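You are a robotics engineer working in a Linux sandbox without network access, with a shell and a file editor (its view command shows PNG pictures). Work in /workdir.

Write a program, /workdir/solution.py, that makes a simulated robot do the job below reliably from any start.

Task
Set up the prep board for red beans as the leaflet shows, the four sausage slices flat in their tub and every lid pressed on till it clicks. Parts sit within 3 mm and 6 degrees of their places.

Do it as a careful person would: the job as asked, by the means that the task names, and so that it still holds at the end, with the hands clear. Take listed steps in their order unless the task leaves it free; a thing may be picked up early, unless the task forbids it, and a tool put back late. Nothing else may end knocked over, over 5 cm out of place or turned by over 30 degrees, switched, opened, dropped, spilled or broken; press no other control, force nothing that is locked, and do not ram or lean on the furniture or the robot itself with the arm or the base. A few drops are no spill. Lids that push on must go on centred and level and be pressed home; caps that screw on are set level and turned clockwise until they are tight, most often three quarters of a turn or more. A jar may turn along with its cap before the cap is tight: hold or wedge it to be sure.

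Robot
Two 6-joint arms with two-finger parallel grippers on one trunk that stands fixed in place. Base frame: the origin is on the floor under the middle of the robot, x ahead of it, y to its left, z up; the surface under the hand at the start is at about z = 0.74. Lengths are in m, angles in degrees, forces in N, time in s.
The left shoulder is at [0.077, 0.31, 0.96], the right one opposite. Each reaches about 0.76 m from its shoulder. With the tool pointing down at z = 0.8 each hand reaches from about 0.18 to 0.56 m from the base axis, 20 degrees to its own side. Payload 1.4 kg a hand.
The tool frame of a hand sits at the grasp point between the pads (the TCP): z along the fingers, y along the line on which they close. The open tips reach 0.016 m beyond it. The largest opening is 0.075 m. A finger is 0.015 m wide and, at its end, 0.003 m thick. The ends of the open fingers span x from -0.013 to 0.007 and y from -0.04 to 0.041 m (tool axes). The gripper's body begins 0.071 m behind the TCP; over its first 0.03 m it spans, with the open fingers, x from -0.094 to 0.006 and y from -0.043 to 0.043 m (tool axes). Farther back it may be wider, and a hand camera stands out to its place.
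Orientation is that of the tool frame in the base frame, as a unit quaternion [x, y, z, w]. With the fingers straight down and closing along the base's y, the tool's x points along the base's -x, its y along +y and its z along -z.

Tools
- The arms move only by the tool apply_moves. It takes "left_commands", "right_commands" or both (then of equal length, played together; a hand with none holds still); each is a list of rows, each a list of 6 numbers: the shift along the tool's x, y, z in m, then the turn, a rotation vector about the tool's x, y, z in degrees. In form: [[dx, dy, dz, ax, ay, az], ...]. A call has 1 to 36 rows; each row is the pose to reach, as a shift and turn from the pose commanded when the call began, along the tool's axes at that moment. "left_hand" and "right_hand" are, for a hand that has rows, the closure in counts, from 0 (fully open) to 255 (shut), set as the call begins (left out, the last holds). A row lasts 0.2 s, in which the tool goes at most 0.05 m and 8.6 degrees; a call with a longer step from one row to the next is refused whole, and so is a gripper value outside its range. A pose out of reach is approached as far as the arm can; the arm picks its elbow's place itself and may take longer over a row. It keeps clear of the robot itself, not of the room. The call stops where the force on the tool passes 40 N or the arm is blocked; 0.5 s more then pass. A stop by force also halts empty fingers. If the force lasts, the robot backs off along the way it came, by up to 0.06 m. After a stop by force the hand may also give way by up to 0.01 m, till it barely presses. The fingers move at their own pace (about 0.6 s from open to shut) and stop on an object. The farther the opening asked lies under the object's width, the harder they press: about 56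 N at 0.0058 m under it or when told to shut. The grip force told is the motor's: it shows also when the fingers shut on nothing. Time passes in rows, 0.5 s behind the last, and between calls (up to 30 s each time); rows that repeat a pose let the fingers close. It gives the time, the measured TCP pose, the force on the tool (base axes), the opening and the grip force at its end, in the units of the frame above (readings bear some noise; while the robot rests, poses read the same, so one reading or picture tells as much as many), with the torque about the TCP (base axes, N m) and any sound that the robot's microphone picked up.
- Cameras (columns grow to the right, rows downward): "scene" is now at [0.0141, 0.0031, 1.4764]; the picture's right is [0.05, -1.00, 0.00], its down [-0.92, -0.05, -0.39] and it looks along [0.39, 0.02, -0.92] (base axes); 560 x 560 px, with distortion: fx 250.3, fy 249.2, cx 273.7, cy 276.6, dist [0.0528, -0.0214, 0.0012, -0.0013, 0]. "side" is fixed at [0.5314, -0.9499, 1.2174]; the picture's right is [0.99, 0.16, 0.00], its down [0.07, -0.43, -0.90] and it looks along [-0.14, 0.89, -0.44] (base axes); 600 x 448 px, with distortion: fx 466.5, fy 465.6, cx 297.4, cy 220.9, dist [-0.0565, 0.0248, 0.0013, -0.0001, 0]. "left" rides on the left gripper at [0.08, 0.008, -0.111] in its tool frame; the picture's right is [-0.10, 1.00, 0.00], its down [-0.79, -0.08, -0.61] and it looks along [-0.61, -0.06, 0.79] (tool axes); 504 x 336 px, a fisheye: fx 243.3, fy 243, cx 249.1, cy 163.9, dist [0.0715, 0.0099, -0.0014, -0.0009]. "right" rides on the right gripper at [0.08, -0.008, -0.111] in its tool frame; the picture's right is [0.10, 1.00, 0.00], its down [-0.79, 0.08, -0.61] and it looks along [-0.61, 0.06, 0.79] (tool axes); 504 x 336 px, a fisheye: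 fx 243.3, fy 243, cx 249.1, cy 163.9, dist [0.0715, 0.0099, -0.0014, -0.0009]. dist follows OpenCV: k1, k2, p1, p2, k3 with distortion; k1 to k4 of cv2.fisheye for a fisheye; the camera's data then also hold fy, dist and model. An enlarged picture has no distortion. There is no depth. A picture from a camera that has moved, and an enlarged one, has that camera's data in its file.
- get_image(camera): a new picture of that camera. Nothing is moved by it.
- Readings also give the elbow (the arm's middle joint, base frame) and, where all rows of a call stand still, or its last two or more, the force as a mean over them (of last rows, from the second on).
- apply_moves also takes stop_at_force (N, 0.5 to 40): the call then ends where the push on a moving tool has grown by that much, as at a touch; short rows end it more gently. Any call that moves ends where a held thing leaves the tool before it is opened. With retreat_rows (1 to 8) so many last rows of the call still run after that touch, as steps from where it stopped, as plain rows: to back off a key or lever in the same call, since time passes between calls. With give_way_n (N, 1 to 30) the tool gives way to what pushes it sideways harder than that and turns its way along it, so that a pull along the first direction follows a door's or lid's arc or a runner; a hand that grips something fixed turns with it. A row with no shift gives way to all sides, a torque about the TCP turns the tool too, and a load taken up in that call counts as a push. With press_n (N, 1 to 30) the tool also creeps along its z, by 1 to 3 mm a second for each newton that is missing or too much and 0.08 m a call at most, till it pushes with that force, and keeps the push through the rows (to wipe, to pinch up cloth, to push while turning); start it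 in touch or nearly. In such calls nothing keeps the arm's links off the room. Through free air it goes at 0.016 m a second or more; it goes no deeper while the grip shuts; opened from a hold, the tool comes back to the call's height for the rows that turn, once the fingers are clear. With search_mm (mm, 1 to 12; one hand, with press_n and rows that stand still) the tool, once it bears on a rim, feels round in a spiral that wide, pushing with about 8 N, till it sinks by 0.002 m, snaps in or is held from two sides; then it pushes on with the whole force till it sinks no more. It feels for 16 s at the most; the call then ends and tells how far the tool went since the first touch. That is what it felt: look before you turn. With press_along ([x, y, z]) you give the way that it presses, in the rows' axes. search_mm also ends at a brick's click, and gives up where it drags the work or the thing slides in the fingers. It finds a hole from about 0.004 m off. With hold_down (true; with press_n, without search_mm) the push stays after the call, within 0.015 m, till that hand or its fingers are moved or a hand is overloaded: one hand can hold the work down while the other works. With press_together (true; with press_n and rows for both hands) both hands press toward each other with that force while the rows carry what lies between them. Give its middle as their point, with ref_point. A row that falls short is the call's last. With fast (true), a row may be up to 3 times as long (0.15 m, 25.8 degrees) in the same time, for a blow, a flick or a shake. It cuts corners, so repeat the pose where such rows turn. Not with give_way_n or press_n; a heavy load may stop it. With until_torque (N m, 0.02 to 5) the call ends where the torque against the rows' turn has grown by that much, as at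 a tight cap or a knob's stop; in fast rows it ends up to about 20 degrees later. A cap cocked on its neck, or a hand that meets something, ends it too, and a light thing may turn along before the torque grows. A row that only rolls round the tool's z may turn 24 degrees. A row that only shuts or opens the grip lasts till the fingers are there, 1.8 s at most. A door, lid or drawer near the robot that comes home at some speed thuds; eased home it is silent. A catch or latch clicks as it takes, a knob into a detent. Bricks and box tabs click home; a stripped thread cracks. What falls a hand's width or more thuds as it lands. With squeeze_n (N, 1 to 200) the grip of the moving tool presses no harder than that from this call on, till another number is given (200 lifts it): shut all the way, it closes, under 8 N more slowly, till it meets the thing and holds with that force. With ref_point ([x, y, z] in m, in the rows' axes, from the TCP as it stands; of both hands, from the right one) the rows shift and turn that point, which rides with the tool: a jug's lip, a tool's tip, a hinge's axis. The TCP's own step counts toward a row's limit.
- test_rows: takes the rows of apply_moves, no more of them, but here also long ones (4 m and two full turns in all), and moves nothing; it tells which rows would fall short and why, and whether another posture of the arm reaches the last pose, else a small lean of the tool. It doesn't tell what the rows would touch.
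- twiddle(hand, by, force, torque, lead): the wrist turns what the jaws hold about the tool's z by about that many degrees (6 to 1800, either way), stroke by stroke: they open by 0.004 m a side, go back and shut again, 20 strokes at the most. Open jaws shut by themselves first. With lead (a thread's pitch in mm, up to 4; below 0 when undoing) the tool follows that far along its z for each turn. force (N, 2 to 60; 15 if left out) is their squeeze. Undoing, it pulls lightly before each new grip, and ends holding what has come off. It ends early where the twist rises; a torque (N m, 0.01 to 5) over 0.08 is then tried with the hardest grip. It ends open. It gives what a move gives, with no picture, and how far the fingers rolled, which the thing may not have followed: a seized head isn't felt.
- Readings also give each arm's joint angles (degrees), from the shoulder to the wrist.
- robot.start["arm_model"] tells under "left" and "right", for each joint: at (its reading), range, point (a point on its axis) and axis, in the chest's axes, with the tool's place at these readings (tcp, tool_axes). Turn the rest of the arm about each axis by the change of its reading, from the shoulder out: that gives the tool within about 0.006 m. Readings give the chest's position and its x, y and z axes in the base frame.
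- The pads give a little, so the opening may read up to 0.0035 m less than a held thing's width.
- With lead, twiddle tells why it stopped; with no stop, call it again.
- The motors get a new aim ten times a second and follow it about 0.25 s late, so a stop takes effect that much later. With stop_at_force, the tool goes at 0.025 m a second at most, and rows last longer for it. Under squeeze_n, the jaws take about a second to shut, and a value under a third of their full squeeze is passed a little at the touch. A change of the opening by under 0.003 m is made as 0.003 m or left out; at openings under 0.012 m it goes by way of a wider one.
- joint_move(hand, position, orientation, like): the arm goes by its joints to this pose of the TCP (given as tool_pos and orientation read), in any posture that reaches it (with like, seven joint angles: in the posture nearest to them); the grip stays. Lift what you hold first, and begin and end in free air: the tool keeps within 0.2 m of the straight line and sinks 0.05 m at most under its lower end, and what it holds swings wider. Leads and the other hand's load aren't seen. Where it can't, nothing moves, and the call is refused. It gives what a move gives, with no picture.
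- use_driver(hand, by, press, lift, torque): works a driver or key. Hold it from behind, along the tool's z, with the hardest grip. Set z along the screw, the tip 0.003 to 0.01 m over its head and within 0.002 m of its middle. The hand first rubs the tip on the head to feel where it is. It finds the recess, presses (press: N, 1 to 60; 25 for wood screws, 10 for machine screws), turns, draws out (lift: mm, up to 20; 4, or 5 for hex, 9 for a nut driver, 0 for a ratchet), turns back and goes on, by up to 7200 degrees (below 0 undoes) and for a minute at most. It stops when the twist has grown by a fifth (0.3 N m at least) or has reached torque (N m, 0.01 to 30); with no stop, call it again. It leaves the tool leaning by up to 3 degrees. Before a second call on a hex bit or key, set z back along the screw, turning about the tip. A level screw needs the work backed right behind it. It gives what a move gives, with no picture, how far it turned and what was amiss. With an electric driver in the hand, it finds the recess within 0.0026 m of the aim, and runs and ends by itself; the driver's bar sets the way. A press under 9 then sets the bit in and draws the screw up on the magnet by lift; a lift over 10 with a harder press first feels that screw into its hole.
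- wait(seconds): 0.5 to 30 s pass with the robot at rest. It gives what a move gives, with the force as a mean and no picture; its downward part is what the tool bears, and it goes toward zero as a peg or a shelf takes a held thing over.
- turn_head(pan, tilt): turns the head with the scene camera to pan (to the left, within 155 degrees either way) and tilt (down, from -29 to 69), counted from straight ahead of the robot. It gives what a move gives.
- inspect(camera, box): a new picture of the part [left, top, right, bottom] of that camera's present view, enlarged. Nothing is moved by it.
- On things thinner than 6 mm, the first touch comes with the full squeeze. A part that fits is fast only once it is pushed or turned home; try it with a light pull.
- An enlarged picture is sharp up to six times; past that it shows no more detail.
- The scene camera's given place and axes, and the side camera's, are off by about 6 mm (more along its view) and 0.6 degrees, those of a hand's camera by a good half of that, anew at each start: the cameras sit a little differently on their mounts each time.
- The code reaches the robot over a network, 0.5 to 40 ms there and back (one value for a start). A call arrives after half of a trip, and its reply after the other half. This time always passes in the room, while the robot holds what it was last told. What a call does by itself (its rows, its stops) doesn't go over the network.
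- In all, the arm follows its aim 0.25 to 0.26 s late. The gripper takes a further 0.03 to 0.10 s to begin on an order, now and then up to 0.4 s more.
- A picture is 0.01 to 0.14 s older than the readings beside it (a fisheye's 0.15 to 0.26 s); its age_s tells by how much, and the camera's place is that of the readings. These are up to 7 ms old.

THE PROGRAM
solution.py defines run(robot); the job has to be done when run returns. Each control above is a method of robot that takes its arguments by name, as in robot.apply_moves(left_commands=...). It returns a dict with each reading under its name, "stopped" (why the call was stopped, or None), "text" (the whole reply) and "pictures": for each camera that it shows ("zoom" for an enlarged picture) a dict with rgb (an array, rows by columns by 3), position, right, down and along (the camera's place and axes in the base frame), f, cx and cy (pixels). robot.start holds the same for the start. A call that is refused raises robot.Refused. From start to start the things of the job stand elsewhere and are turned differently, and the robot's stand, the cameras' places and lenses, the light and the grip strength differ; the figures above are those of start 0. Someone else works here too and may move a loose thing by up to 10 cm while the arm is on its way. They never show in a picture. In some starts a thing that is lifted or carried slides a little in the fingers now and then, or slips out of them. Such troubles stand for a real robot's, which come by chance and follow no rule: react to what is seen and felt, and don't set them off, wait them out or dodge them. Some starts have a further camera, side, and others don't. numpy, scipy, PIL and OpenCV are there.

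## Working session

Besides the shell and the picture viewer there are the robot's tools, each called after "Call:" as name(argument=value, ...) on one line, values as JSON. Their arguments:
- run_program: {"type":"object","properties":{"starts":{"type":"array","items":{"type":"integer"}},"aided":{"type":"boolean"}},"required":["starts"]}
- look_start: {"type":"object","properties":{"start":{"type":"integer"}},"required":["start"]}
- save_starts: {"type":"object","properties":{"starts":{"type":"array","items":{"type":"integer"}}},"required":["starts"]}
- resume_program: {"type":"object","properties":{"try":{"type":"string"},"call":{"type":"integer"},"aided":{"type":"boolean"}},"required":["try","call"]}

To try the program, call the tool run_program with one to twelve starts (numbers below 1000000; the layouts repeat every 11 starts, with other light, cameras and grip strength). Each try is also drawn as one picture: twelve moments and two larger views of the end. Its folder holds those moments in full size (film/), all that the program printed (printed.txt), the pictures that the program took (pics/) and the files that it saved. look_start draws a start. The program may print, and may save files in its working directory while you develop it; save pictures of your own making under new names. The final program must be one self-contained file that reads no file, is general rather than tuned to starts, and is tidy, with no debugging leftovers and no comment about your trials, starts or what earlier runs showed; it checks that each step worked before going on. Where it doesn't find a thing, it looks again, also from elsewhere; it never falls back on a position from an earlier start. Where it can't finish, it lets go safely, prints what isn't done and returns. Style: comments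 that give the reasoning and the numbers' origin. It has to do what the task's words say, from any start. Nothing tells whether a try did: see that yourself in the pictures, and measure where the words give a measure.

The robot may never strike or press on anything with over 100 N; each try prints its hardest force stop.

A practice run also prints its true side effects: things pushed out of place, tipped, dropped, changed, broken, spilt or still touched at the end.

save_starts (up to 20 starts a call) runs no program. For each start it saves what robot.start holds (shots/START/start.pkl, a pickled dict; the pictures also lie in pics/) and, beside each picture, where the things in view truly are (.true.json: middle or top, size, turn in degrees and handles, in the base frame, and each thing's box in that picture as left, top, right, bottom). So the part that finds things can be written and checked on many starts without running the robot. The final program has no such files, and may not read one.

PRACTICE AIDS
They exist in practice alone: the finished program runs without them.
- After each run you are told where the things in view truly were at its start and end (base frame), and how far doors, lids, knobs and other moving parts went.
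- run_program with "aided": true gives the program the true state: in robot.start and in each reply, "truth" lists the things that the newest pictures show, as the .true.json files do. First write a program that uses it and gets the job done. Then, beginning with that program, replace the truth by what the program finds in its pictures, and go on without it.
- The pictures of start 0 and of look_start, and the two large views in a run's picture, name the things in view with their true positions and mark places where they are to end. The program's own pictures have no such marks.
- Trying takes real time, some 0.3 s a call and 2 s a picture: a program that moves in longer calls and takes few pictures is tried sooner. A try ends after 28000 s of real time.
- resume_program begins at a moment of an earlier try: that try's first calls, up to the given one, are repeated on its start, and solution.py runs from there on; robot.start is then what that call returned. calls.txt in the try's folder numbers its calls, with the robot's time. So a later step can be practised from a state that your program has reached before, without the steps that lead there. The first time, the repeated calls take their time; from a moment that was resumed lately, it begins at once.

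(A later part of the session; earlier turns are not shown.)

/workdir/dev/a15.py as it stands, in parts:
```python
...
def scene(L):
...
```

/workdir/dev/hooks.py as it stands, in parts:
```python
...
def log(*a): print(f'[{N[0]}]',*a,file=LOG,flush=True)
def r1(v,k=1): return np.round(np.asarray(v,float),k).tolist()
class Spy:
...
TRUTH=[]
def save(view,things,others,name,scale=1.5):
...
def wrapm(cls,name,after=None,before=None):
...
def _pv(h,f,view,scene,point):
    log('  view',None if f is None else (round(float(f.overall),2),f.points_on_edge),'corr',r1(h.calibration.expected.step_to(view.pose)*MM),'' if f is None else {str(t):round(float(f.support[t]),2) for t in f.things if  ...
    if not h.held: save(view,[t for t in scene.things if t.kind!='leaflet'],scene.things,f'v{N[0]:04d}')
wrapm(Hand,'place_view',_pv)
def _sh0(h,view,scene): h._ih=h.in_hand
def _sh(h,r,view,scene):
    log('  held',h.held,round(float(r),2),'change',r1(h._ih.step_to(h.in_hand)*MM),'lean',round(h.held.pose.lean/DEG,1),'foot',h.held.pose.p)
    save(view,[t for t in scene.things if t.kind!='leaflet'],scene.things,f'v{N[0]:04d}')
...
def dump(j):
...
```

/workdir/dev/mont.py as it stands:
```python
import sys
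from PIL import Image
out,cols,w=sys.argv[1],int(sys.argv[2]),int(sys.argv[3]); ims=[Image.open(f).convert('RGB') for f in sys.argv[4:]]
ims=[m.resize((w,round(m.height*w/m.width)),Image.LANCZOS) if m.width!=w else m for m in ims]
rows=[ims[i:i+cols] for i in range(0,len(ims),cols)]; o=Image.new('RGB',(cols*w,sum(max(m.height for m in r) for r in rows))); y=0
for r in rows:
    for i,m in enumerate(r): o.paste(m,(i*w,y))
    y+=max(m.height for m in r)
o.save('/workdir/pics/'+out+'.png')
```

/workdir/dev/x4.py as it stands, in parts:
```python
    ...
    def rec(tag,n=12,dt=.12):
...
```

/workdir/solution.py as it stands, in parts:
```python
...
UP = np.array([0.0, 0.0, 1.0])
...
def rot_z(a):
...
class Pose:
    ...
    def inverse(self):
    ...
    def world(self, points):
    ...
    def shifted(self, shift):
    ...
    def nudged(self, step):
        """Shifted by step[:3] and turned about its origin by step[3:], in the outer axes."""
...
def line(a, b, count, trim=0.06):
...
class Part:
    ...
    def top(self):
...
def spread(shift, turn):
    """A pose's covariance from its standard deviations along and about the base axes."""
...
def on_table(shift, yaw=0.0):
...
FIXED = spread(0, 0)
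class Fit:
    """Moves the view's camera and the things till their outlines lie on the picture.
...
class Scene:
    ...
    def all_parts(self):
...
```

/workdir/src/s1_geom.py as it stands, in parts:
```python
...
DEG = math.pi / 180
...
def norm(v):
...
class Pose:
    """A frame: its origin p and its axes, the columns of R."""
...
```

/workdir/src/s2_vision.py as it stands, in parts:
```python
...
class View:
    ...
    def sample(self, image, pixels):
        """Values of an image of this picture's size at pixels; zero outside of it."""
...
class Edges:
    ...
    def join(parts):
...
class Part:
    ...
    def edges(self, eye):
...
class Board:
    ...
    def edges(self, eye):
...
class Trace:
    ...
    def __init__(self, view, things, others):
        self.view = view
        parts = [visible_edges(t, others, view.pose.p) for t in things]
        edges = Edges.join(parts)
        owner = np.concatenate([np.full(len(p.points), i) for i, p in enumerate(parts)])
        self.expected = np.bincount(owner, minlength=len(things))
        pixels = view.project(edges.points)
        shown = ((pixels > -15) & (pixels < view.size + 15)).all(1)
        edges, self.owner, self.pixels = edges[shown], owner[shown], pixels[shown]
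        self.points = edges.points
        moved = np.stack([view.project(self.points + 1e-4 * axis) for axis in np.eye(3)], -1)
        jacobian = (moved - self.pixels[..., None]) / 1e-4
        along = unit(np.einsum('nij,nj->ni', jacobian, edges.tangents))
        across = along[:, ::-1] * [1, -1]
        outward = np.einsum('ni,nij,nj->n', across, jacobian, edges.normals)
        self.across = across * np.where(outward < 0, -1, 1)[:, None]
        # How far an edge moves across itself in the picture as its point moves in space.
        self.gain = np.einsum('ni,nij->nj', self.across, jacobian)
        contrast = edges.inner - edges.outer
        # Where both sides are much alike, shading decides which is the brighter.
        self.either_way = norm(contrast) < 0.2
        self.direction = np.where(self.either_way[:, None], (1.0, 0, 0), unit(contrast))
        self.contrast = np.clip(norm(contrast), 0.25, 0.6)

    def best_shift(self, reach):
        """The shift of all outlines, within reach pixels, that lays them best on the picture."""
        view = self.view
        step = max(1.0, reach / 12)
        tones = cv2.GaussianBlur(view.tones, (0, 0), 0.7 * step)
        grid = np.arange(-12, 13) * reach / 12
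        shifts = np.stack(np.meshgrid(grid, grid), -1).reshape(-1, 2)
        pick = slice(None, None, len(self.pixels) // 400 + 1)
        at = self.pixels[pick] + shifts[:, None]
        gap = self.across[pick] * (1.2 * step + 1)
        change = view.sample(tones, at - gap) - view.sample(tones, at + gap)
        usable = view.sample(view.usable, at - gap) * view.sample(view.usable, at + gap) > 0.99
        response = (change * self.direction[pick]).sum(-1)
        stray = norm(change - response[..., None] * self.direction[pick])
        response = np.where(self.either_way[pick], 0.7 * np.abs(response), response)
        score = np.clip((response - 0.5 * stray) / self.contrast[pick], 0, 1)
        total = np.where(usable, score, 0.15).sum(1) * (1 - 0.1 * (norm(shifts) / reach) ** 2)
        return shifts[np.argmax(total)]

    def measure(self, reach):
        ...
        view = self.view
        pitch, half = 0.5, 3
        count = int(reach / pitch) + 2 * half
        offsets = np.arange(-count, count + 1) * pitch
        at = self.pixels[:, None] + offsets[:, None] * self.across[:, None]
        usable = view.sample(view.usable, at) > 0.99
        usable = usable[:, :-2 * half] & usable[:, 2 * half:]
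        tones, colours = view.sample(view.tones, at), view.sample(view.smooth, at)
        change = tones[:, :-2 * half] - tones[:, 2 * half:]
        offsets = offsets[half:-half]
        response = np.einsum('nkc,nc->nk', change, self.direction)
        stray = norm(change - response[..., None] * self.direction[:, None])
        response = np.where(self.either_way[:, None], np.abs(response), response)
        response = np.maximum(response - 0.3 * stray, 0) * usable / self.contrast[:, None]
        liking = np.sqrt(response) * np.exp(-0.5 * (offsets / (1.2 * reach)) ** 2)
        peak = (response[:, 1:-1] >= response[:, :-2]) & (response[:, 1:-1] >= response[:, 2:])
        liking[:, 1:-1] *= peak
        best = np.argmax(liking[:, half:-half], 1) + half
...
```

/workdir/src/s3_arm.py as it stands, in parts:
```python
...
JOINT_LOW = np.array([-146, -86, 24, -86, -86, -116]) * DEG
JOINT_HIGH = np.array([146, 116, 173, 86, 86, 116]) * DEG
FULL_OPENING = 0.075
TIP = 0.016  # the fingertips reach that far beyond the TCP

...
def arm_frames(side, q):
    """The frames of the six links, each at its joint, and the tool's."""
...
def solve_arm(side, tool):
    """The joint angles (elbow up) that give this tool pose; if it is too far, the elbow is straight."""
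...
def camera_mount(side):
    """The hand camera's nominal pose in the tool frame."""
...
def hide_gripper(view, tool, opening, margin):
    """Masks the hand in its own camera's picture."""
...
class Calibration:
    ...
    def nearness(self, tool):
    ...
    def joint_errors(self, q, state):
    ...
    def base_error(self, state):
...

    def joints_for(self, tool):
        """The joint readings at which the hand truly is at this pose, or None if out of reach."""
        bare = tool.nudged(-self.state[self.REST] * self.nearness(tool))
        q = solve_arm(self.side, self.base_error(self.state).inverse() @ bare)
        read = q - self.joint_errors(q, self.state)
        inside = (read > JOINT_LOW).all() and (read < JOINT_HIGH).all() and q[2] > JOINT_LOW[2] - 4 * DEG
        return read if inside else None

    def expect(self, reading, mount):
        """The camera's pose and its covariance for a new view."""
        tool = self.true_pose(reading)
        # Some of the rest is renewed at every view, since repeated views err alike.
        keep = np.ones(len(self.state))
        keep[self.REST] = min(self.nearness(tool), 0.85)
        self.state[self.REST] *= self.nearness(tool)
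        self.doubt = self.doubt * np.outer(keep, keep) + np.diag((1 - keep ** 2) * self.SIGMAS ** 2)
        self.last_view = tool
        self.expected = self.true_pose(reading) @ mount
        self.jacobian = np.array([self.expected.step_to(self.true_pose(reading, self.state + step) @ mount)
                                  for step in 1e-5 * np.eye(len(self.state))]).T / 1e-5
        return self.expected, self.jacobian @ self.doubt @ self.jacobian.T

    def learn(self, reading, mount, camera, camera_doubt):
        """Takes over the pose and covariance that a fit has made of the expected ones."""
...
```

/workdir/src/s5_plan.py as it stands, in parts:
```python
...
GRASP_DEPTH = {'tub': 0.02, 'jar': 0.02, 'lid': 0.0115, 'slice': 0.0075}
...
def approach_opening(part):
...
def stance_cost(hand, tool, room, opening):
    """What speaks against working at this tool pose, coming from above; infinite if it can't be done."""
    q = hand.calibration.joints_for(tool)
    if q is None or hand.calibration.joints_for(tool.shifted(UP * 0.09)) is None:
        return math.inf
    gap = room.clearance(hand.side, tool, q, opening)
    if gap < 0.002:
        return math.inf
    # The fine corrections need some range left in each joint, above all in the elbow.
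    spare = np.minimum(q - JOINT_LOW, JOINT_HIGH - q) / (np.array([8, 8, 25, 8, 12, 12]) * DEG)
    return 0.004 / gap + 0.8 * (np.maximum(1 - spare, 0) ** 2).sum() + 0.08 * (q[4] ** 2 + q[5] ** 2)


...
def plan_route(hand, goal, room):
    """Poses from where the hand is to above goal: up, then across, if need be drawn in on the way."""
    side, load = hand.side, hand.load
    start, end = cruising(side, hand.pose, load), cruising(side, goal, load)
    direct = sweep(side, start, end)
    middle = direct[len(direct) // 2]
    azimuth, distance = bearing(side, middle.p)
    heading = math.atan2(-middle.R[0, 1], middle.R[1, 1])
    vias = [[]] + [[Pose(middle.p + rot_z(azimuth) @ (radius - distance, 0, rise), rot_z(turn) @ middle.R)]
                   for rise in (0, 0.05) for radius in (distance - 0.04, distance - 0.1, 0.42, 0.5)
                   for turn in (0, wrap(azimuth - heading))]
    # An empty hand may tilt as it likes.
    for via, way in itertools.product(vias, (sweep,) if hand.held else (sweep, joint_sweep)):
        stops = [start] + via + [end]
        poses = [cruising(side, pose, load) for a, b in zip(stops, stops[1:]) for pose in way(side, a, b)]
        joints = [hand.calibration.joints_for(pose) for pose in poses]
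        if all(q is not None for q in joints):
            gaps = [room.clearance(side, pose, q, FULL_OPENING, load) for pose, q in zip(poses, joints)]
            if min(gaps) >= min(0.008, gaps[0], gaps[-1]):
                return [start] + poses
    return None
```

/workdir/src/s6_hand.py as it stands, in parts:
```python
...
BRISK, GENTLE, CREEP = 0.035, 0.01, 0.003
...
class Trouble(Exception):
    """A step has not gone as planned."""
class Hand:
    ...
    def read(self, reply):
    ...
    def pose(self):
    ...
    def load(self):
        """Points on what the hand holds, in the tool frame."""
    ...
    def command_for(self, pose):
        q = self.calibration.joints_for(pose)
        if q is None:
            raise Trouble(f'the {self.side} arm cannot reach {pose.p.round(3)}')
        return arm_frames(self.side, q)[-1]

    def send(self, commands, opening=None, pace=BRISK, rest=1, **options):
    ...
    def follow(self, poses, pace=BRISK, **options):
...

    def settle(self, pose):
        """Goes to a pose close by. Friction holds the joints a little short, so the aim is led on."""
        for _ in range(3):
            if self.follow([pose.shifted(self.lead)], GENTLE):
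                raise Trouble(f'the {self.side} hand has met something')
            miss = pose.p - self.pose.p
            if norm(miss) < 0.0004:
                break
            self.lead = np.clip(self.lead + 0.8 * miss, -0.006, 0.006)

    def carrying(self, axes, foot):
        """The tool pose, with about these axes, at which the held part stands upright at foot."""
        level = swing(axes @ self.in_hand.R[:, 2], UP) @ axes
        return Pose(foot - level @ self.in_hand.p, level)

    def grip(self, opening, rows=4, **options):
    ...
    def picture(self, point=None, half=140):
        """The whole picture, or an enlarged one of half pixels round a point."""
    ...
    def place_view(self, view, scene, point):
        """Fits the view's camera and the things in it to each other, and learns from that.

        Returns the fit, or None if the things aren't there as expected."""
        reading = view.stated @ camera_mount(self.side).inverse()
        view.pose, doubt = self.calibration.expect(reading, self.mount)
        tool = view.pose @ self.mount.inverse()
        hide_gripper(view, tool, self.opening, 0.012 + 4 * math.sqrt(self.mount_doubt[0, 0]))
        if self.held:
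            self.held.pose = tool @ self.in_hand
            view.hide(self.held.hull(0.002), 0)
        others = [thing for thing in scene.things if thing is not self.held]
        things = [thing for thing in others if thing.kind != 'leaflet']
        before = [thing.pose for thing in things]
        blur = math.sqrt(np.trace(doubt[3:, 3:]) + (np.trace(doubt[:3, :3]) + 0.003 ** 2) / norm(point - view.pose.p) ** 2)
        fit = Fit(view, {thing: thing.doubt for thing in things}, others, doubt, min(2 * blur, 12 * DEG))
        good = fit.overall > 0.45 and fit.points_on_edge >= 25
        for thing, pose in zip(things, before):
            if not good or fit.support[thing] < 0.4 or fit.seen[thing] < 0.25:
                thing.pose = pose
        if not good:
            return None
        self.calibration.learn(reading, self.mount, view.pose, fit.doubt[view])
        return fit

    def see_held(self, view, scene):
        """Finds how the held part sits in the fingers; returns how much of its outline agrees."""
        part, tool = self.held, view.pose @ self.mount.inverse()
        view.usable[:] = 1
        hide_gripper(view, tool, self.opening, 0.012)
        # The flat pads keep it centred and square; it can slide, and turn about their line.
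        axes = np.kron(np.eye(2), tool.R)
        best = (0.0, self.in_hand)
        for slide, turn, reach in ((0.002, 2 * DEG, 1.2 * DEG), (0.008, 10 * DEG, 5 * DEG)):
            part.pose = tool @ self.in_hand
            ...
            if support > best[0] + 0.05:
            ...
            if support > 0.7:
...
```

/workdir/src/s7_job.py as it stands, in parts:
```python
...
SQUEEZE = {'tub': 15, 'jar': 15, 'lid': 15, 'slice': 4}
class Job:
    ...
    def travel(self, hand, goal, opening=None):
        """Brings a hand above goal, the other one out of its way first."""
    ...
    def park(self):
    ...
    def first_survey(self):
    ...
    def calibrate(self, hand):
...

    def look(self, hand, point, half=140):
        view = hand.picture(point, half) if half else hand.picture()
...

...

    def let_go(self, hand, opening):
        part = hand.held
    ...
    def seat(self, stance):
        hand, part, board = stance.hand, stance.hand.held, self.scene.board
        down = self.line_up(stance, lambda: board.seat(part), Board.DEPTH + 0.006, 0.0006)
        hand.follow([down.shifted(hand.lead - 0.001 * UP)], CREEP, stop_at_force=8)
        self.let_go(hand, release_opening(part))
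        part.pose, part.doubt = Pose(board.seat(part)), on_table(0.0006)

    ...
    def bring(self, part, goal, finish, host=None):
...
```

```bash
cd /workdir/dev; cat > a18.py <<'E'
from lib import *
R=pickle.load(open('/workdir/runs/010_start7/rec.pkl','rb'))
prev={}
for n,side,cp,cR,rp,rR,F,T,qa,st in R:
    qc=solve_arm(side,Pose(cp,cR)); qr=solve_arm(side,Pose(rp,rR))
    if side in prev and side=='left':
        pc,pr=prev[side]
        f=lambda v:' '.join(f'{x:6.2f}' for x in np.clip(v/DEG,-9.99,9.99))
        if n<92: print(f'{n:3d}','dc',f(qc-pc),'| dr',f(qr-pr),'| e',f(qr-qc))
    prev[side]=(qc,qr)
E
python3 a18.py
```

```text
 19 dc  -9.99   9.99   9.99   9.99   0.00   0.00 | dr  -9.99   9.99   9.99   9.99  -0.02  -0.32 | e  -0.14  -0.01  -0.35   0.27   0.03  -0.14
 22 dc   6.67   9.99  -9.99   5.34  -7.24  -9.99 | dr   6.80   9.99  -9.99   5.10  -7.18  -9.99 | e  -0.02  -0.11  -0.04   0.02   0.10   0.11
 25 dc   9.99  -6.57   9.99  -9.99   9.99   9.99 | dr   9.99  -6.48   9.99  -9.99   9.99   9.99 | e   0.12  -0.02  -0.35   0.38  -0.35  -0.24
 28 dc   6.46   9.99  -9.99   0.09  -8.23  -9.99 | dr   6.46   9.99  -9.99  -1.35  -7.50  -9.99 | e   0.11  -0.48   0.79  -1.06   0.37   0.25
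 30 dc   0.02   2.12   0.64  -2.63   0.09   0.07 | dr  -0.06   1.98   0.69  -1.95   0.05  -0.06 | e   0.02  -0.62   0.84  -0.39   0.34   0.12
 31 dc   0.05   0.34  -0.29  -0.05   0.03   0.04 | dr   0.08   0.51  -0.29  -0.21   0.05   0.06 | e   0.05  -0.45   0.83  -0.55   0.36   0.14
 32 dc  -0.01  -0.07  -0.04   0.11  -0.01  -0.01 | dr  -0.05   0.00  -0.16   0.05  -0.14  -0.00 | e   0.01  -0.38   0.71  -0.61   0.22   0.15
 34 dc   0.01  -0.68   0.72   0.19  -0.12   0.08 | dr  -0.04  -0.07  -0.32   0.76  -0.10   0.13 | e  -0.04   0.23  -0.34  -0.04   0.24   0.19
 35 dc   0.05  -0.38   0.58  -0.19   0.03   0.04 | dr   0.02  -0.39   0.81  -0.06   0.01   0.02 | e  -0.07   0.22  -0.10   0.09   0.21   0.18
 36 dc   0.03   0.32  -0.98   0.66   0.02   0.02 | dr   0.03   0.03  -1.06   0.42   0.03   0.01 | e  -0.07  -0.06  -0.18  -0.16   0.23   0.17
 37 dc   0.00   1.98   4.19  -6.18   0.00  -0.00 | dr   0.03   1.77   4.31  -5.56   0.11  -0.01 | e  -0.04  -0.28  -0.07   0.46   0.34   0.16
 39 dc   0.23  -4.14  -9.99   9.99   0.33   0.18 | dr   0.06  -3.75  -9.99   9.99  -0.15  -0.12 | e  -0.20   0.11   0.44  -0.19  -0.14  -0.14
 40 dc  -9.99  -9.99   9.99  -9.99  -7.51  -8.61 | dr  -9.99  -9.99   9.99  -9.99  -6.65  -8.04 | e   0.22   0.53  -0.07   0.48   0.72   0.43
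 42 dc   0.12   4.29   8.54  -9.99   0.16  -0.59 | dr  -0.07   3.55   8.73  -9.99  -0.33  -0.54 | e   0.02  -0.20   0.11   0.76   0.23   0.48
 43 dc   0.01   0.43  -0.91   0.47   0.00   0.00 | dr  -0.10   0.54  -0.67  -0.26  -0.09  -0.15 | e  -0.08  -0.09   0.35   0.03   0.14   0.32
 44 dc   0.08  -0.15   0.09   0.07   0.06   0.06 | dr   0.09  -0.02  -0.01   0.03   0.07   0.07 | e  -0.07   0.04   0.25  -0.01   0.15   0.33
 46 dc   0.12  -0.17  -0.04   0.54   0.18   0.00 | dr   0.12   0.06  -0.12   0.57   0.04  -0.08 | e  -0.07   0.27   0.17   0.02  -0.00   0.25
 47 dc  -0.03  -0.14  -0.12   0.26  -0.02  -0.02 | dr  -0.09  -0.18   0.06   0.02  -0.09  -0.05 | e  -0.13   0.24   0.34  -0.22  -0.07   0.22
 48 dc   0.03  -0.04  -0.04   0.09   0.02   0.02 | dr   0.00   0.03  -0.30   0.37   0.03  -0.01 | e  -0.16   0.31   0.09   0.06  -0.06   0.18
 50 dc   0.06  -0.09   0.15  -0.07   0.09  -0.00 | dr   0.01  -0.10   0.21   0.02  -0.06   0.04 | e  -0.21   0.30   0.15   0.15  -0.22   0.22
 51 dc   0.01   0.06  -0.21   0.15   0.00   0.00 | dr   0.02  -0.01  -0.03   0.04   0.01   0.01 | e  -0.20   0.22   0.33   0.05  -0.21   0.23
 52 dc  -0.01   0.07  -0.19   0.11  -0.00  -0.01 | dr   0.08   0.03  -0.32   0.17   0.13   0.03 | e  -0.11   0.17   0.19   0.10  -0.08   0.26
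 54 dc  -0.02  -0.00   0.25  -0.25  -0.05  -0.02 | dr  -0.10  -0.07   0.23  -0.13  -0.17  -0.03 | e  -0.19   0.11   0.17   0.21  -0.20   0.26
 55 dc   0.03   0.06   0.03  -0.09   0.02   0.02 | dr   0.13   0.05  -0.02   0.06   0.08  -0.02 | e  -0.09   0.09   0.13   0.37  -0.14   0.21
 56 dc  -0.07   0.06  -0.07   0.00  -0.04  -0.05 | dr  -0.08   0.04   0.01  -0.04  -0.05  -0.06 | e  -0.11   0.07   0.20   0.32  -0.15   0.20
 58 dc  -0.02  -0.02   0.08  -0.04   0.02  -0.01 | dr   0.00  -0.01  -0.01   0.02   0.00   0.00 | e  -0.08   0.08   0.12   0.38  -0.17   0.21
 59 dc  -0.03   0.02   0.01  -0.03  -0.02  -0.02 | dr  -0.07   0.03  -0.02  -0.01  -0.01   0.05 | e  -0.12   0.09   0.09   0.40  -0.16   0.28
 60 dc  -0.02   2.26   1.17  -3.43  -0.02  -0.02 | dr  -0.03   2.10   0.95  -3.95   0.05  -0.11 | e  -0.13  -0.06  -0.14  -0.12  -0.09   0.19
 62 dc   0.09  -4.33  -4.34   8.44   0.15   0.19 | dr   0.22  -3.88  -4.40   8.36   0.28   0.10 | e  -0.01   0.39  -0.20  -0.20   0.04   0.09
 63 dc   9.99  -9.99   9.99   9.99  -1.12  -0.06 | dr   9.99  -9.99   9.99   9.99  -1.08  -0.01 | e  -0.10   0.63  -0.64  -0.10   0.07   0.14
 65 dc  -0.33   2.21   2.30  -4.66  -0.42  -0.27 | dr  -0.38   1.77   2.69  -4.46  -0.24  -0.26 | e  -0.15   0.19  -0.25   0.10   0.26   0.15
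 66 dc   0.18  -0.12   0.15  -0.03  -0.00   0.18 | dr   0.19   0.01   0.18   0.04   0.00   0.08 | e  -0.14   0.32  -0.22   0.17   0.26   0.04
 67 dc   0.04   0.03  -0.21   0.18  -0.00   0.04 | dr   0.10   0.01  -0.06   0.05  -0.00  -0.02 | e  -0.08   0.29  -0.07   0.04   0.26  -0.02
 69 dc   0.18   0.22  -0.57   0.42  -0.04   0.14 | dr   0.12   0.00  -0.45   0.10  -0.22   0.02 | e  -0.13   0.08   0.05  -0.27   0.08  -0.14
 70 dc  -0.02  -0.11   0.28  -0.16   0.00  -0.02 | dr  -0.02   0.02   0.04   0.18  -0.00  -0.02 | e  -0.12   0.21  -0.19   0.06   0.07  -0.14
 71 dc  -0.04   3.57   2.51  -6.07   0.00  -0.04 | dr  -0.00   3.08   2.66  -5.86   0.00  -0.00 | e  -0.09  -0.28  -0.04   0.28   0.07  -0.10
 73 dc   0.27  -8.79  -9.71   9.99  -0.03   0.15 | dr   0.42  -8.76  -8.51   9.99  -0.11   0.08 | e   0.07  -0.25   1.16  -0.92  -0.00  -0.17
 74 dc  -9.99   9.99  -9.99   9.99   0.47   9.99 | dr  -9.99   9.99  -9.99   9.99   0.55   9.99 | e  -0.13   0.11  -0.04  -0.47   0.07  -0.43
 76 dc   0.77   0.08   9.99  -9.99   0.91   0.70 | dr   0.98  -0.11   9.99  -9.99   0.65   0.99 | e   0.07  -0.08   0.41  -0.08  -0.19  -0.14
 77 dc  -0.11   0.43  -1.01   0.58   0.00  -0.11 | dr  -0.12   0.33  -1.00   0.27  -0.02  -0.12 | e   0.06  -0.18   0.42  -0.40  -0.21  -0.15
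 78 dc  -0.02  -0.34   0.76  -0.43   0.00  -0.02 | dr  -0.05  -0.25   0.92  -0.32  -0.08   0.06 | e   0.03  -0.09   0.58  -0.29  -0.29  -0.07
 80 dc   0.30   2.12  -3.80   2.97   1.81   0.31 | dr   0.26   2.18  -4.30   3.30   1.69  -0.00 | e  -0.01  -0.04   0.09   0.04  -0.41  -0.38
 81 dc   0.00  -0.08   0.43  -0.35  -0.00   0.00 | dr  -0.01  -0.07   0.28  -0.15   0.10   0.03 | e  -0.03  -0.03  -0.06   0.24  -0.31  -0.36
 82 dc   0.04   0.05   0.05  -0.10  -0.00   0.04 | dr  -0.03   0.37  -0.37  -0.00   0.00  -0.03 | e  -0.09   0.29  -0.48   0.34  -0.31  -0.42
 84 dc   0.77   1.16  -1.83   1.84   3.03   0.85 | dr   0.69   0.55  -0.83   1.17   2.84   0.91 | e  -0.16  -0.32   0.52  -0.34  -0.50  -0.37
 85 dc   0.02   0.04   0.04  -0.08  -0.00   0.02 | dr  -0.03  -0.10   0.22  -0.17  -0.10  -0.04 | e  -0.22  -0.46   0.70  -0.43  -0.59  -0.42
 86 dc   0.02   0.04   0.04  -0.08  -0.00   0.02 | dr   0.01   0.44  -0.58   0.13  -0.00  -0.10 | e  -0.23  -0.06   0.08  -0.22  -0.59  -0.54
 88 dc   0.59  -0.03   0.46   0.23   2.59   0.67 | dr   0.87   0.12   0.01   0.60   2.85   1.12 | e   0.06   0.08  -0.37   0.15  -0.33  -0.08
 89 dc  -0.15  -0.17   0.41  -0.27   0.01  -0.15 | dr  -0.19  -0.06   0.18  -0.14  -0.00  -0.05 | e   0.01   0.20  -0.60   0.27  -0.34   0.02
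 90 dc   0.01  -0.14   0.29  -0.16  -0.00   0.01 | dr  -0.01  -0.04   0.05  -0.01   0.00  -0.01 | e   0.00   0.30  -0.85   0.42  -0.34   0.01
```

```bash
cd /workdir/dev; python3 mont.py m1 3 600 ../runs/010_start7/v0041.jpg ../runs/010_start7/v0045.jpg ../runs/010_start7/v0075.jpg ../runs/010_start7/v0079.jpg ../runs/010_start7/v0083.jpg ../runs/010_start7/v0068.jpg; ls ../runs/010_start7/pics | head -50
```

```text
000_left.json
000_left.png
000_right.json
000_right.png
000_scene.json
000_scene.png
000_side.json
000_side.png
006_scene.json
006_scene.png
007_zoom.json
007_zoom.png
008_zoom.json
008_zoom.png
009_zoom.json
009_zoom.png
012_zoom.json
012_zoom.png
013_right.json
013_right.png
015_zoom.json
015_zoom.png
016_right.json
016_right.png
019_zoom.json
019_zoom.png
020_right.json
020_right.png
024_zoom.json
024_zoom.png
025_left.json
025_left.png
027_zoom.json
027_zoom.png
028_left.json
028_left.png
031_zoom.json
031_zoom.png
032_left.json
032_left.png
034_left.json
034_left.png
039_zoom.json
039_zoom.png
049_left.json
049_left.png
054_zoom.json
054_zoom.png
058_zoom.json
058_zoom.png
```

View /workdir/pics/m1.png

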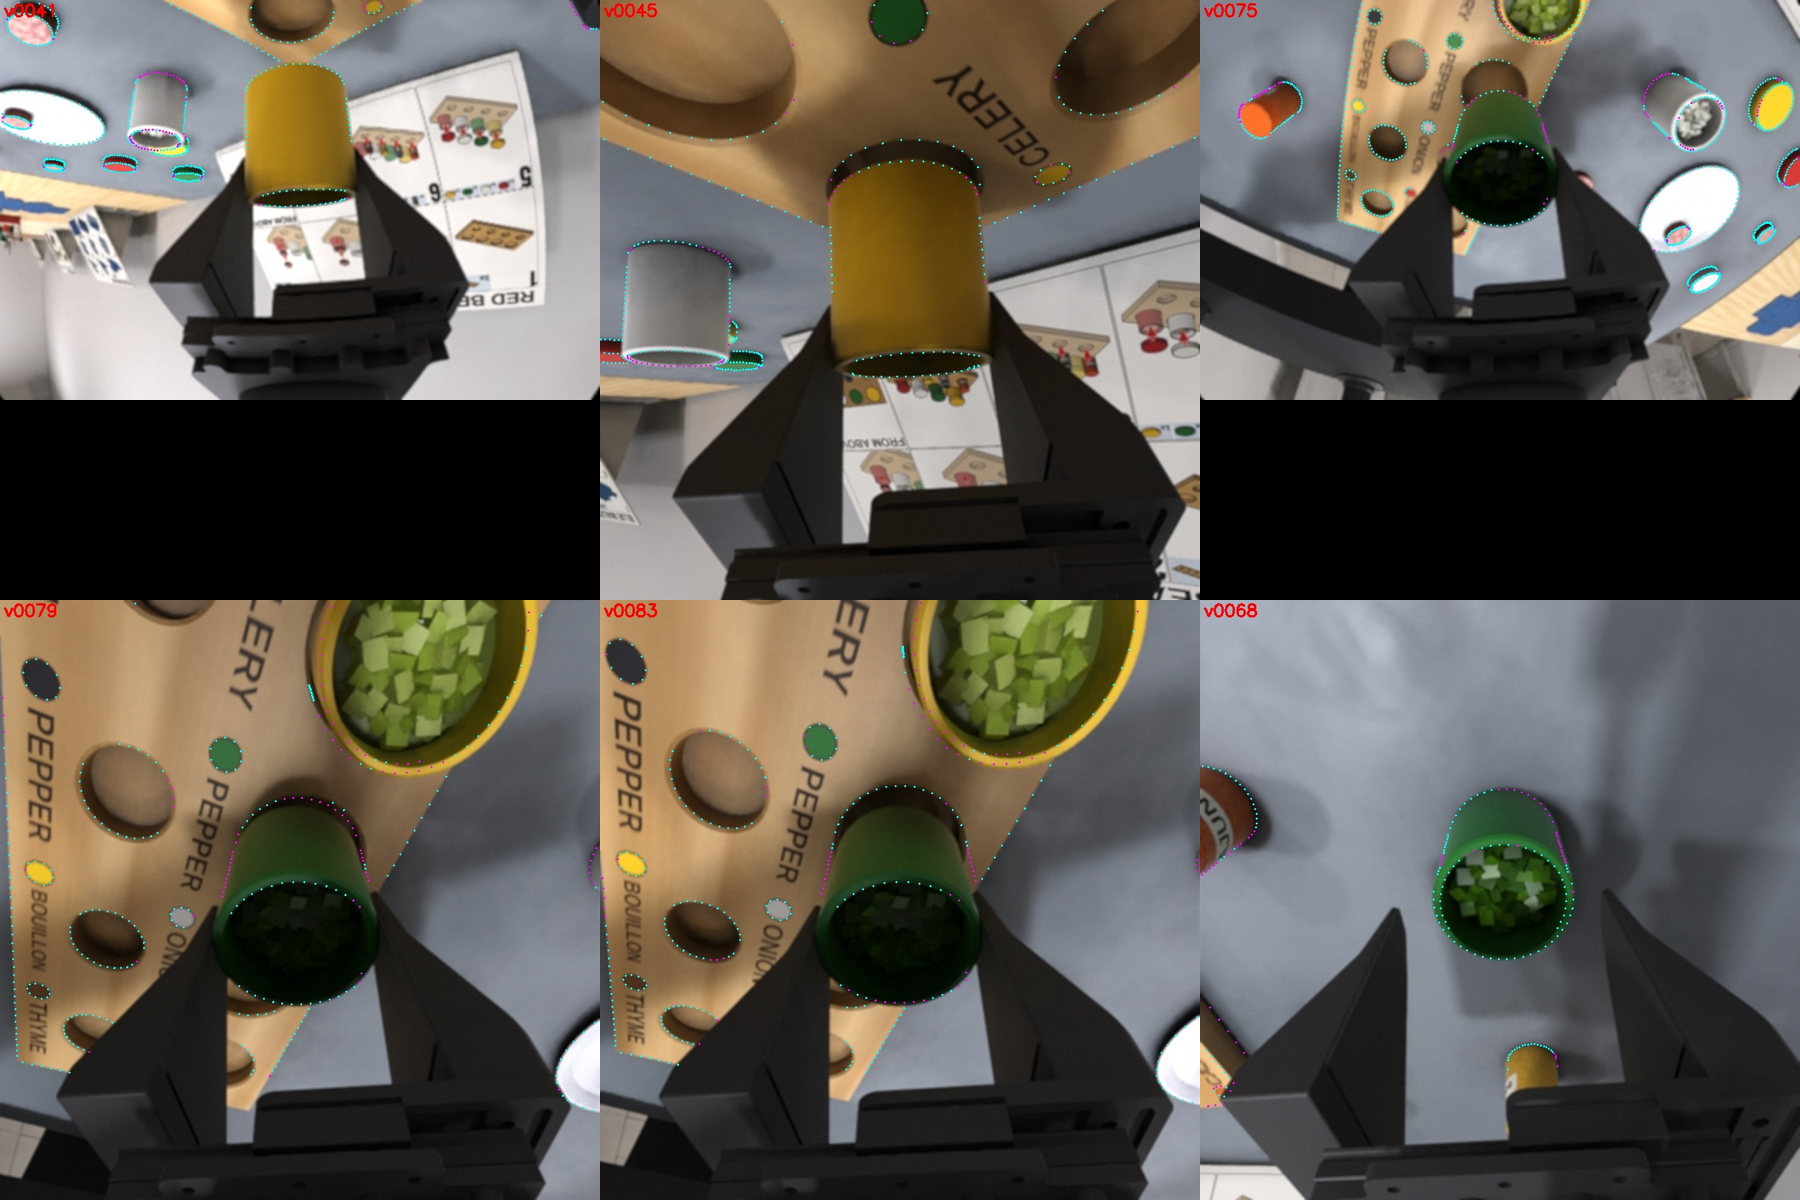

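```bash
cd /workdir; python3 - <<'E'
import re
p='src/s2_vision.py'; s=open(p).read()
s=s.replace('''        contrast = edges.inner - edges.outer
        # Where both sides are much alike, shading decides which is the brighter.
''','''        # Shadows change the brightness only, so where the hue differs, it counts for little.
        contrast = edges.inner - edges.outer
        self.weights = np.ones_like(contrast)
        self.weights[:, 0] = np.interp(norm(contrast[:, 1:]), (0.2, 0.5), (1.0, 0.3))
        contrast = contrast * self.weights
        # Where both sides are much alike, shading decides which is the brighter.
''')
s=s.replace('''        change = view.sample(tones, at - gap) - view.sample(tones, at + gap)
''','''        change = (view.sample(tones, at - gap) - view.sample(tones, at + gap)) * self.weights[pick]
''')
s=s.replace('''        change = tones[:, :-2 * half] - tones[:, 2 * half:]
''','''        change = (tones[:, :-2 * half] - tones[:, 2 * half:]) * self.weights[:, None]
''')
open(p,'w').write(s)
E
cat dev/a12.py; ls dev
```

```text
from lib import *
LAY=[]
for s in range(11):
    t0=time.time()
    o=pickle.load(open(f'../runs/006_start{s}/out.pkl','rb')); v=stitch(o['zoom']); T=truth_things(s)
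    sc=Scene(); tab=table_tone(v); sc.board=find_board(v,tab); sc.leaflet=find_leaflet(v,tab); sc.wall=find_wall(View(o['full'])); sc.search(v)
    err=[min(norm(p.pose.p-t.pose.p) for p in sc.parts if (p.kind,p.colour)==(t.kind,t.colour)) for t in T[1:]]
    print(s,len(sc.parts),'maxerr',round(max(err)*1e3,1),'white lid',sc.lids[2].pose.p, 'far',[(str(p),round(r,3)) for p in sc.parts for r in [min(norm((p.pose.p-arm_base(h))[:2]) for h in SIDES)] if r>.66],round(time.time()-t0,1))
    LAY.append(dict(board=(sc.board.pose.p,sc.board.pose.R),leaf=(sc.leaflet.pose.p,sc.leaflet.pose.R),wall=sc.wall,parts=[p.pose.p for p in sc.all_parts]))
pickle.dump(LAY,open('lay.pkl','wb'))
a1.py
a10.py
a11.py
a12.py
a13.py
a14.py
a15.py
a16.py
a17.py
a18.py
a2.py
a3.py
a4.py
a5.py
a6.py
a7.py
a8.py
a9.py
base0.py
cal3.pkl
e1.py
e2.py
e3.py
e4.py
hooks.py
lay.pkl
lib.py
mk.sh
mont.py
o0.txt
o1.txt
rect.npy
x0.py
x1.py
x2.py
x3.py
x4.py
```

```bash
cd /workdir; python3 - <<'E'
p='src/s3_arm.py'; s=open(p).read()
old=s[s.index("    def joints_for(self, tool):"):s.index("    def expect(self")]
new='''    def joints_for(self, tool):
        """The joint readings at which the hand truly is at this pose."""
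        bare = tool.nudged(-self.state[self.REST] * self.nearness(tool))
        q = solve_arm(self.side, self.base_error(self.state).inverse() @ bare)
        return q - self.joint_errors(q, self.state), q

    def reaching(self, tool, slack=0.0):
        """The same, or None if the pose is out of reach. A slack of 1 takes the joints to their very ends."""
        read, true = self.joints_for(tool)
        low, high = JOINT_LOW - slack * JOINT_SPARE, JOINT_HIGH + slack * JOINT_SPARE
        return read if (read > low).all() and (read < high).all() and true[2] > low[2] - 3 * DEG else None

'''
s=s.replace(old,new)
s=s.replace('''FULL_OPENING = 0.075
''','''JOINT_SPARE = np.array([2, 2, 6, 2, 2, 2]) * DEG
FULL_OPENING = 0.075
''')
open(p,'w').write(s)

p='src/s5_plan.py'; s=open(p).read()
s=s.replace('''    q = hand.calibration.joints_for(tool)
    if q is None or hand.calibration.joints_for(tool.shifted(UP * 0.09)) is None:''','''    q = hand.calibration.reaching(tool)
    if q is None or hand.calibration.reaching(tool.shifted(UP * 0.09)) is None:''')
s=s.replace("joints = [hand.calibration.joints_for(pose) for pose in poses]","joints = [hand.calibration.reaching(pose, 1.0) for pose in poses]")
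open(p,'w').write(s)

p='src/s6_hand.py'; s=open(p).read()
s=s.replace('''        q = self.calibration.joints_for(pose)
        if q is None:
            raise Trouble(f'the {self.side} arm cannot reach {pose.p.round(3)}')
        return arm_frames(self.side, q)[-1]
''','''        return arm_frames(self.side, self.calibration.joints_for(pose)[0])[-1]
''')
old=s[s.index("    def settle(self"):s.index("    def carrying(")]
new='''    def settle(self, pose, tolerance=0.0008, pace=GENTLE, **options):
        """Goes to a pose close by. Friction and weight hold the joints a little off, so the aim is led on."""
        for _ in range(4):
            if self.follow([pose.shifted(self.lead)], pace, rest=2, **options):
                raise Trouble(f'the {self.side} hand has met something')
            miss = pose.p - self.pose.p
            self.lead = np.clip(self.lead + 0.6 * miss, -0.007, 0.007)
            if norm(miss * (1, 1, 0.5)) < tolerance:
                break

'''
s=s.replace(old,new)
s=s.replace('''        reading = view.stated @ camera_mount(self.side).inverse()
        view.pose, doubt = self.calibration.expect(reading, self.mount)''','''        view.pose, doubt = self.calibration.expect(self.reading, self.mount)''')
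s=s.replace("self.calibration.learn(reading, self.mount","self.calibration.learn(self.reading, self.mount")
old=s[s.index("    def see_held(self"):]
new='''    def see_held(self, view, scene, fresh):
        """Finds how the held part sits in the fingers; returns how much of its outline agrees.

        Unless the grasp is fresh, that is known closely, or else the part has slid."""
        part, tool = self.held, view.pose @ self.mount.inverse()
        view.usable[:] = 1
        hide_gripper(view, tool, self.opening, 0.012)
        axes = np.kron(np.eye(2), tool.R)

        def attempt(slide, turn, reach):
            # The flat pads keep it centred and square; it can slide, and turn about their line.
            part.pose = tool @ self.in_hand
            doubt = spread((slide, min(slide, 0.001), slide), (0.4 * DEG, turn, 0.4 * DEG))
            fit = Fit(view, {part: axes @ doubt @ axes.T}, scene.things, FIXED, reach)
            return fit.support[part], tool.inverse() @ part.pose

        support, in_hand = attempt(0.0015, 2 * DEG, 1.2 * DEG) if fresh else attempt(0.0003, 0.4 * DEG, 0)
        if support < 0.7:
            slid = max(attempt(0.004, 5 * DEG, 2 * DEG), attempt(0.008, 12 * DEG, 5 * DEG), key=lambda pair: pair[0])
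            if slid[0] > max(0.55, support + 0.15):
                support, in_hand = slid
        if support > 0.35:
            self.in_hand = in_hand
        part.pose = tool @ self.in_hand
        return support
'''
s=s.replace(old,new)
open(p,'w').write(s)

p='src/s7_job.py'; s=open(p).read()
old=s[s.index("    def look(self"):s.index("    def let_go(")]
new='''    def look(self, hand, point, half=140, fresh=False):
        view = hand.picture(point, half) if half else hand.picture()
        fit = hand.place_view(view, self.scene, point)
        if hand.held and hand.see_held(view, self.scene, fresh) < 0.2:
            raise Trouble(f'the {hand.held} is not seen in the fingers')
        return fit

    # --- Handling ----------------------------------------------------------

    def take(self, stance, part):
        hand, opening = stance.hand, approach_opening(part)
        self.travel(hand, stance.tool(part.pose.p), opening)
        above = UP * (GRASP_DEPTH[part.kind] + 0.012)
        for half in (0, 140, 140, 140):
            fit = self.look(hand, part.middle, half)
            if not fit or fit.support[part] < 0.4:
                raise Trouble(f'the {part} is not where it was')
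            hover = stance.tool(part.pose.p).shifted(above)
            if half and norm(hover.p - hand.pose.p) < 0.005:
                break
            hand.settle(hover, 0.003)
        grasp = hover.shifted(-above)
        hand.settle(grasp.shifted(UP * (GRASP_DEPTH[part.kind] + 0.004)), 0.0015)
        hand.settle(grasp, 0.001, 0.005, stop_at_force=8)
        hand.grip(0, 7, squeeze_n=SQUEEZE[part.kind])
        if abs(hand.opening - 2 * part.radius) > 0.005:
            hand.grip(opening)
            raise Trouble(f'the fingers did not close on the {part}')
        hand.held, hand.in_hand = part, hand.pose.inverse() @ part.pose
        hand.in_hand.p[1] = 0

    def line_up(self, stance, aim, height, tolerance):
        """Brings the held part level to this height over aim(), which pictures refine."""
        hand, part = stance.hand, stance.hand.held
        axes = stance.tool(aim()).R
        self.travel(hand, hand.carrying(axes, aim()))
        self.look(hand, aim() + UP * height, 0, fresh=True)
        for _ in range(3):
            hand.settle(hand.carrying(axes, aim() + UP * (height + 0.006)), 0.003)
            self.look(hand, aim() + UP * height)
            if norm((part.pose.p - aim())[:2]) < 0.004 and part.pose.lean < 2.5 * DEG:
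                break
        hand.settle(hand.carrying(axes, aim() + UP * height), tolerance, CREEP)
        return hand.carrying(axes, aim())

'''
s=s.replace(old,new)
s=s.replace("Board.DEPTH + 0.006, 0.0006)","Board.DEPTH + 0.004, 0.0008)")
s=s.replace("on_table(0.0006)","spread((0.0008, 0.0008, 0.0003), (DEG, DEG, 0))")
open(p,'w').write(s)

p='dev/hooks.py'; s=open(p).read()
s=s.replace("def _sh0(h,view,scene): h._ih=h.in_hand","def _sh0(h,view,scene,fresh): h._ih=h.in_hand")
s=s.replace("def _sh(h,r,view,scene):","def _sh(h,r,view,scene,fresh):")
s=s.replace("'foot',h.held.pose.p)","'foot',h.held.pose.p,true_err(h.held,scene))")
s=s.replace("    if not h.held: save(","    for t in scene.parts:\n        if t is not h.held and norm(t.middle-point)<.02: log('   target',t,true_err(t,scene))\n    if not h.held: save(")
s+='''
NAMES={('tub','yellow'):'celery tub',('tub','green'):'pepper tub',('tub','white'):'onion tub',('tub','red'):'sausage tub',('jar','orange'):'cajun seasoning jar',('jar','black'):'black pepper jar',('jar','yellow'):'bouillon jar',('jar','brown'):'thyme jar',('slice','meat'):'thick sausage slice'}
TB=[None]
def true_of(part,scene):
    b=[t for t in TRUTH if t['name']=='prep board']
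    if b: TB[0]=Pose(np.array(b[0]['centre'])+[0,0,.011],rot_z(b[0]['yaw']*DEG))
    if TB[0] is None: return None
    M=scene.board.pose@TB[0].inverse()
    c=[(M.world(t['centre']),t) for t in TRUTH if t['name']==NAMES.get((part.kind,part.colour),'tub lid' if part.kind=='lid' else '')]
    return min(c,key=lambda a:norm(a[0]-part.middle)) if c else None
def true_err(part,scene):
    c=true_of(part,scene)
    return '' if c is None else f"| est-true {r1((part.middle-c[0])*1e3)} tilt {c[1].get('tilt')}"
def _keep(h,view,scene,point):
    st=dict(n=N[0],png=cv2.imencode('.png',view.rgb)[1],lens={k:getattr(view,k) for k in('focal','centre','model','dist')},side=h.side,point=point,reading=(h.reading.p,h.reading.R),mount=(h.mount.p,h.mount.R),mount_doubt=h.mount_doubt,opening=h.opening,
      cal=(h.calibration.state.copy(),h.calibration.doubt.copy(),h.calibration.last_view.p,h.calibration.last_view.R),held=scene.all_parts.index(h.held) if h.held else None,in_hand=(h.in_hand.p,h.in_hand.R) if h.held else None,
      parts=[None if p.pose is None else (p.pose.p,p.pose.R,p.doubt) for p in scene.all_parts],board=(scene.board.pose.p,scene.board.pose.R,scene.board.doubt),leaflet=scene.leaflet and (scene.leaflet.pose.p,scene.leaflet.pose.R),wall=scene.wall,truth=list(TRUTH))
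    with open('views.pkl','ab') as f: pickle.dump(st,f)
wrapm(Hand,'place_view',None,_keep)
'''
open(p,'w').write(s)
E
cd dev; cat > x3.py <<'E'
def run(robot):
    j=Job(Spy(robot)); j.done=[]; sc=j.scene
    try:
        j.first_survey()
        for h in j.hands[::-1]: j.calibrate(h)
        for p in sc.tubs: j.bring(p,sc.board.seat(p),j.seat)
        for p in sc.slices: j.bring(p,sc.tubs[3].top-UP*.003,j.fill_in,sc.tubs[3])
        def put_on(stance):
            hand,part=stance.hand,stance.hand.held; tub=sc.tubs[sc.lids.index(part)]
            down=j.line_up(stance,lambda:tub.top,.004,.0008)
            for d in np.arange(0,.04,.002):
                hand.follow([down.shifted(hand.lead-UP*d)],CREEP); log('   depth',round((tub.top[2]-(hand.pose@hand.in_hand).p[2])*1e3,1))
                if hand.force[2]>28: break
            j.look(hand,tub.top)
            hand.follow([hand.pose],CREEP)
            j.let_go(hand,FULL_OPENING); part.doubt=spread(.002,2*DEG)
            j.travel(hand,hand.pose); j.look(hand,tub.top); log('lid foot rel. rim',r1((part.pose.p-tub.top)*1e3),part.pose.lean/DEG,true_err(part,sc))
        for i in (3,2): j.bring(sc.lids[i],sc.tubs[i].top-UP*.012,put_on,sc.tubs[i])
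        j.park()
    finally: dump(j)
E
./mk.sh ../src/s*.py hooks.py x3.py; python3 -c "import ast;ast.parse(open('/workdir/solution.py').read())"; cp lay.pkl lay0.pkl; python3 a12.py | cut -c1-60
```

```text
0 17 maxerr 13.4 white lid [ 0.4396 -0.3569  0.74  ] far [] 
1 17 maxerr 9.3 white lid [ 0.7872 -0.3557  0.74  ] far [('b
2 17 maxerr 14.0 white lid [ 0.4043 -0.4689  0.74  ] far [('
3 17 maxerr 4.1 white lid [ 0.4425 -0.3898  0.74  ] far [('g
4 17 maxerr 9.7 white lid [ 0.7236 -0.4982  0.74  ] far [('r
5 17 maxerr 16.7 white lid [ 0.4274 -0.4693  0.74  ] far [('
6 17 maxerr 6.3 white lid [ 0.4801 -0.5222  0.74  ] far [('b
7 17 maxerr 16.3 white lid [ 0.3698 -0.4798  0.74  ] far [('
8 17 maxerr 20.5 white lid [ 0.5105 -0.3072  0.74  ] far [('
9 17 maxerr 10.2 white lid [ 0.6062 -0.6486  0.74  ] far [('
10 17 maxerr 12.1 white lid [ 0.3832 -0.3751  0.74  ] far [(
```

Call:
run_program(starts=[7], aided=true)

```text
start 7: the program crashed; ended at 461 s after 296 calls; force stops 0; side effects: pb onion lid is still touched; picture: runs/013_start7/film.png
truly, at the start (base frame, m): prep board middle [0.438, 0.044, 0.751], turned -172.0 degrees; celery tub middle [0.696, 0.233, 0.77], turned -139.0 degrees; pepper tub middle [0.4, 0.33, 0.77], turned 59.0 degrees; onion tub middle [0.563, -0.146, 0.77], turned 4.0 degrees; sausage tub middle [0.634, 0.423, 0.77], turned -8.0 degrees; cajun seasoning jar middle [0.382, 0.194, 0.768], turned 164.0 degrees; black pepper jar middle [0.615, 0.208, 0.768], turned 22.0 degrees; bouillon jar middle [0.565, 0.351, 0.768], turned 18.0 degrees; thyme jar middle [0.531, 0.21, 0.768], turned -24.0 degrees; thick sausage slice middle [0.523, -0.488, 0.746], turned 78.0 degrees; thick sausage slice middle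 [0.29, -0.276, 0.746], turned -121.0 degrees; thick sausage slice middle [0.442, -0.305, 0.75], turned -135.0 degrees; thick sausage slice middle [0.431, -0.125, 0.746], turned 170.0 degrees; tub lid middle [0.644, -0.267, 0.747], turned -14.0 degrees; tub lid middle [0.751, -0.373, 0.747], turned -35.0 degrees; tub lid middle [0.387, -0.481, 0.747], turned 43.0 degrees
truly, at the end (base frame, m): prep board middle [0.438, 0.044, 0.751], turned -172.0 degrees; celery tub middle [0.562, 0.019, 0.778], turned -153.0 degrees; pepper tub middle [0.483, 0.008, 0.778], turned -92.0 degrees; onion tub middle [0.404, -0.003, 0.778], turned 19.0 degrees; sausage tub middle [0.431, -0.206, 0.775], turned -98.0 degrees; cajun seasoning jar middle [0.382, 0.194, 0.768], turned 164.0 degrees; black pepper jar middle [0.615, 0.208, 0.768], turned 22.0 degrees; bouillon jar middle [0.565, 0.351, 0.768], turned 18.0 degrees; thyme jar middle [0.531, 0.21, 0.768], turned -24.0 degrees; thick sausage slice middle [0.43, -0.206, 0.754], turned 143.0 degrees; thick sausage slice middle [0.428, -0.204, 0.767], turned -175.0 degrees; thick sausage slice middle [0.325, -0.015, 0.754], turned -116.0 degrees; thick sausage slice middle [0.329, -0.013, 0.767], turned -172.0 degrees; tub lid middle [0.644, -0.267, 0.747], turned -14.0 degrees; tub lid middle [0.751, -0.373, 0.747], turned -35.0 degrees; tub lid middle [0.404, -0.003, 0.808], turned 92.0 degrees
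the sausage slice is not where it was
the sausage slice is not where it was
the sausage slice is not where it was
the sausage slice is not where it was
the sausage slice is not where it was
the white lid is not where it was
the white lid is not where it was
the white lid is not seen in the fingers
Traceback (most recent call last):
  File "solution.py", line 1762, in run
    for i in (3,2): j.bring(sc.lids[i],sc.tubs[i].top-UP*.012,put_on,sc.tubs[i])
                    ~~~~~~~^^^^^^^^^^^^^^^^^^^^^^^^^^^^^^^^^^^^^^^^^^^^^^^^^^^^^
  File "solution.py", line 1663, in bring
    finish(put)
    ~~~~~~^^^^^
  File "solution.py", line 1758, in put_on
    j.look(hand,tub.top)
    ~~~~~~^^^^^^^^^^^^^^
  File "solution.py", line 1585, in look
    raise Trouble(f'the {hand.held} is not seen in the fingers')
<run_path>.Trouble: the white lid is not seen in the fingers
```

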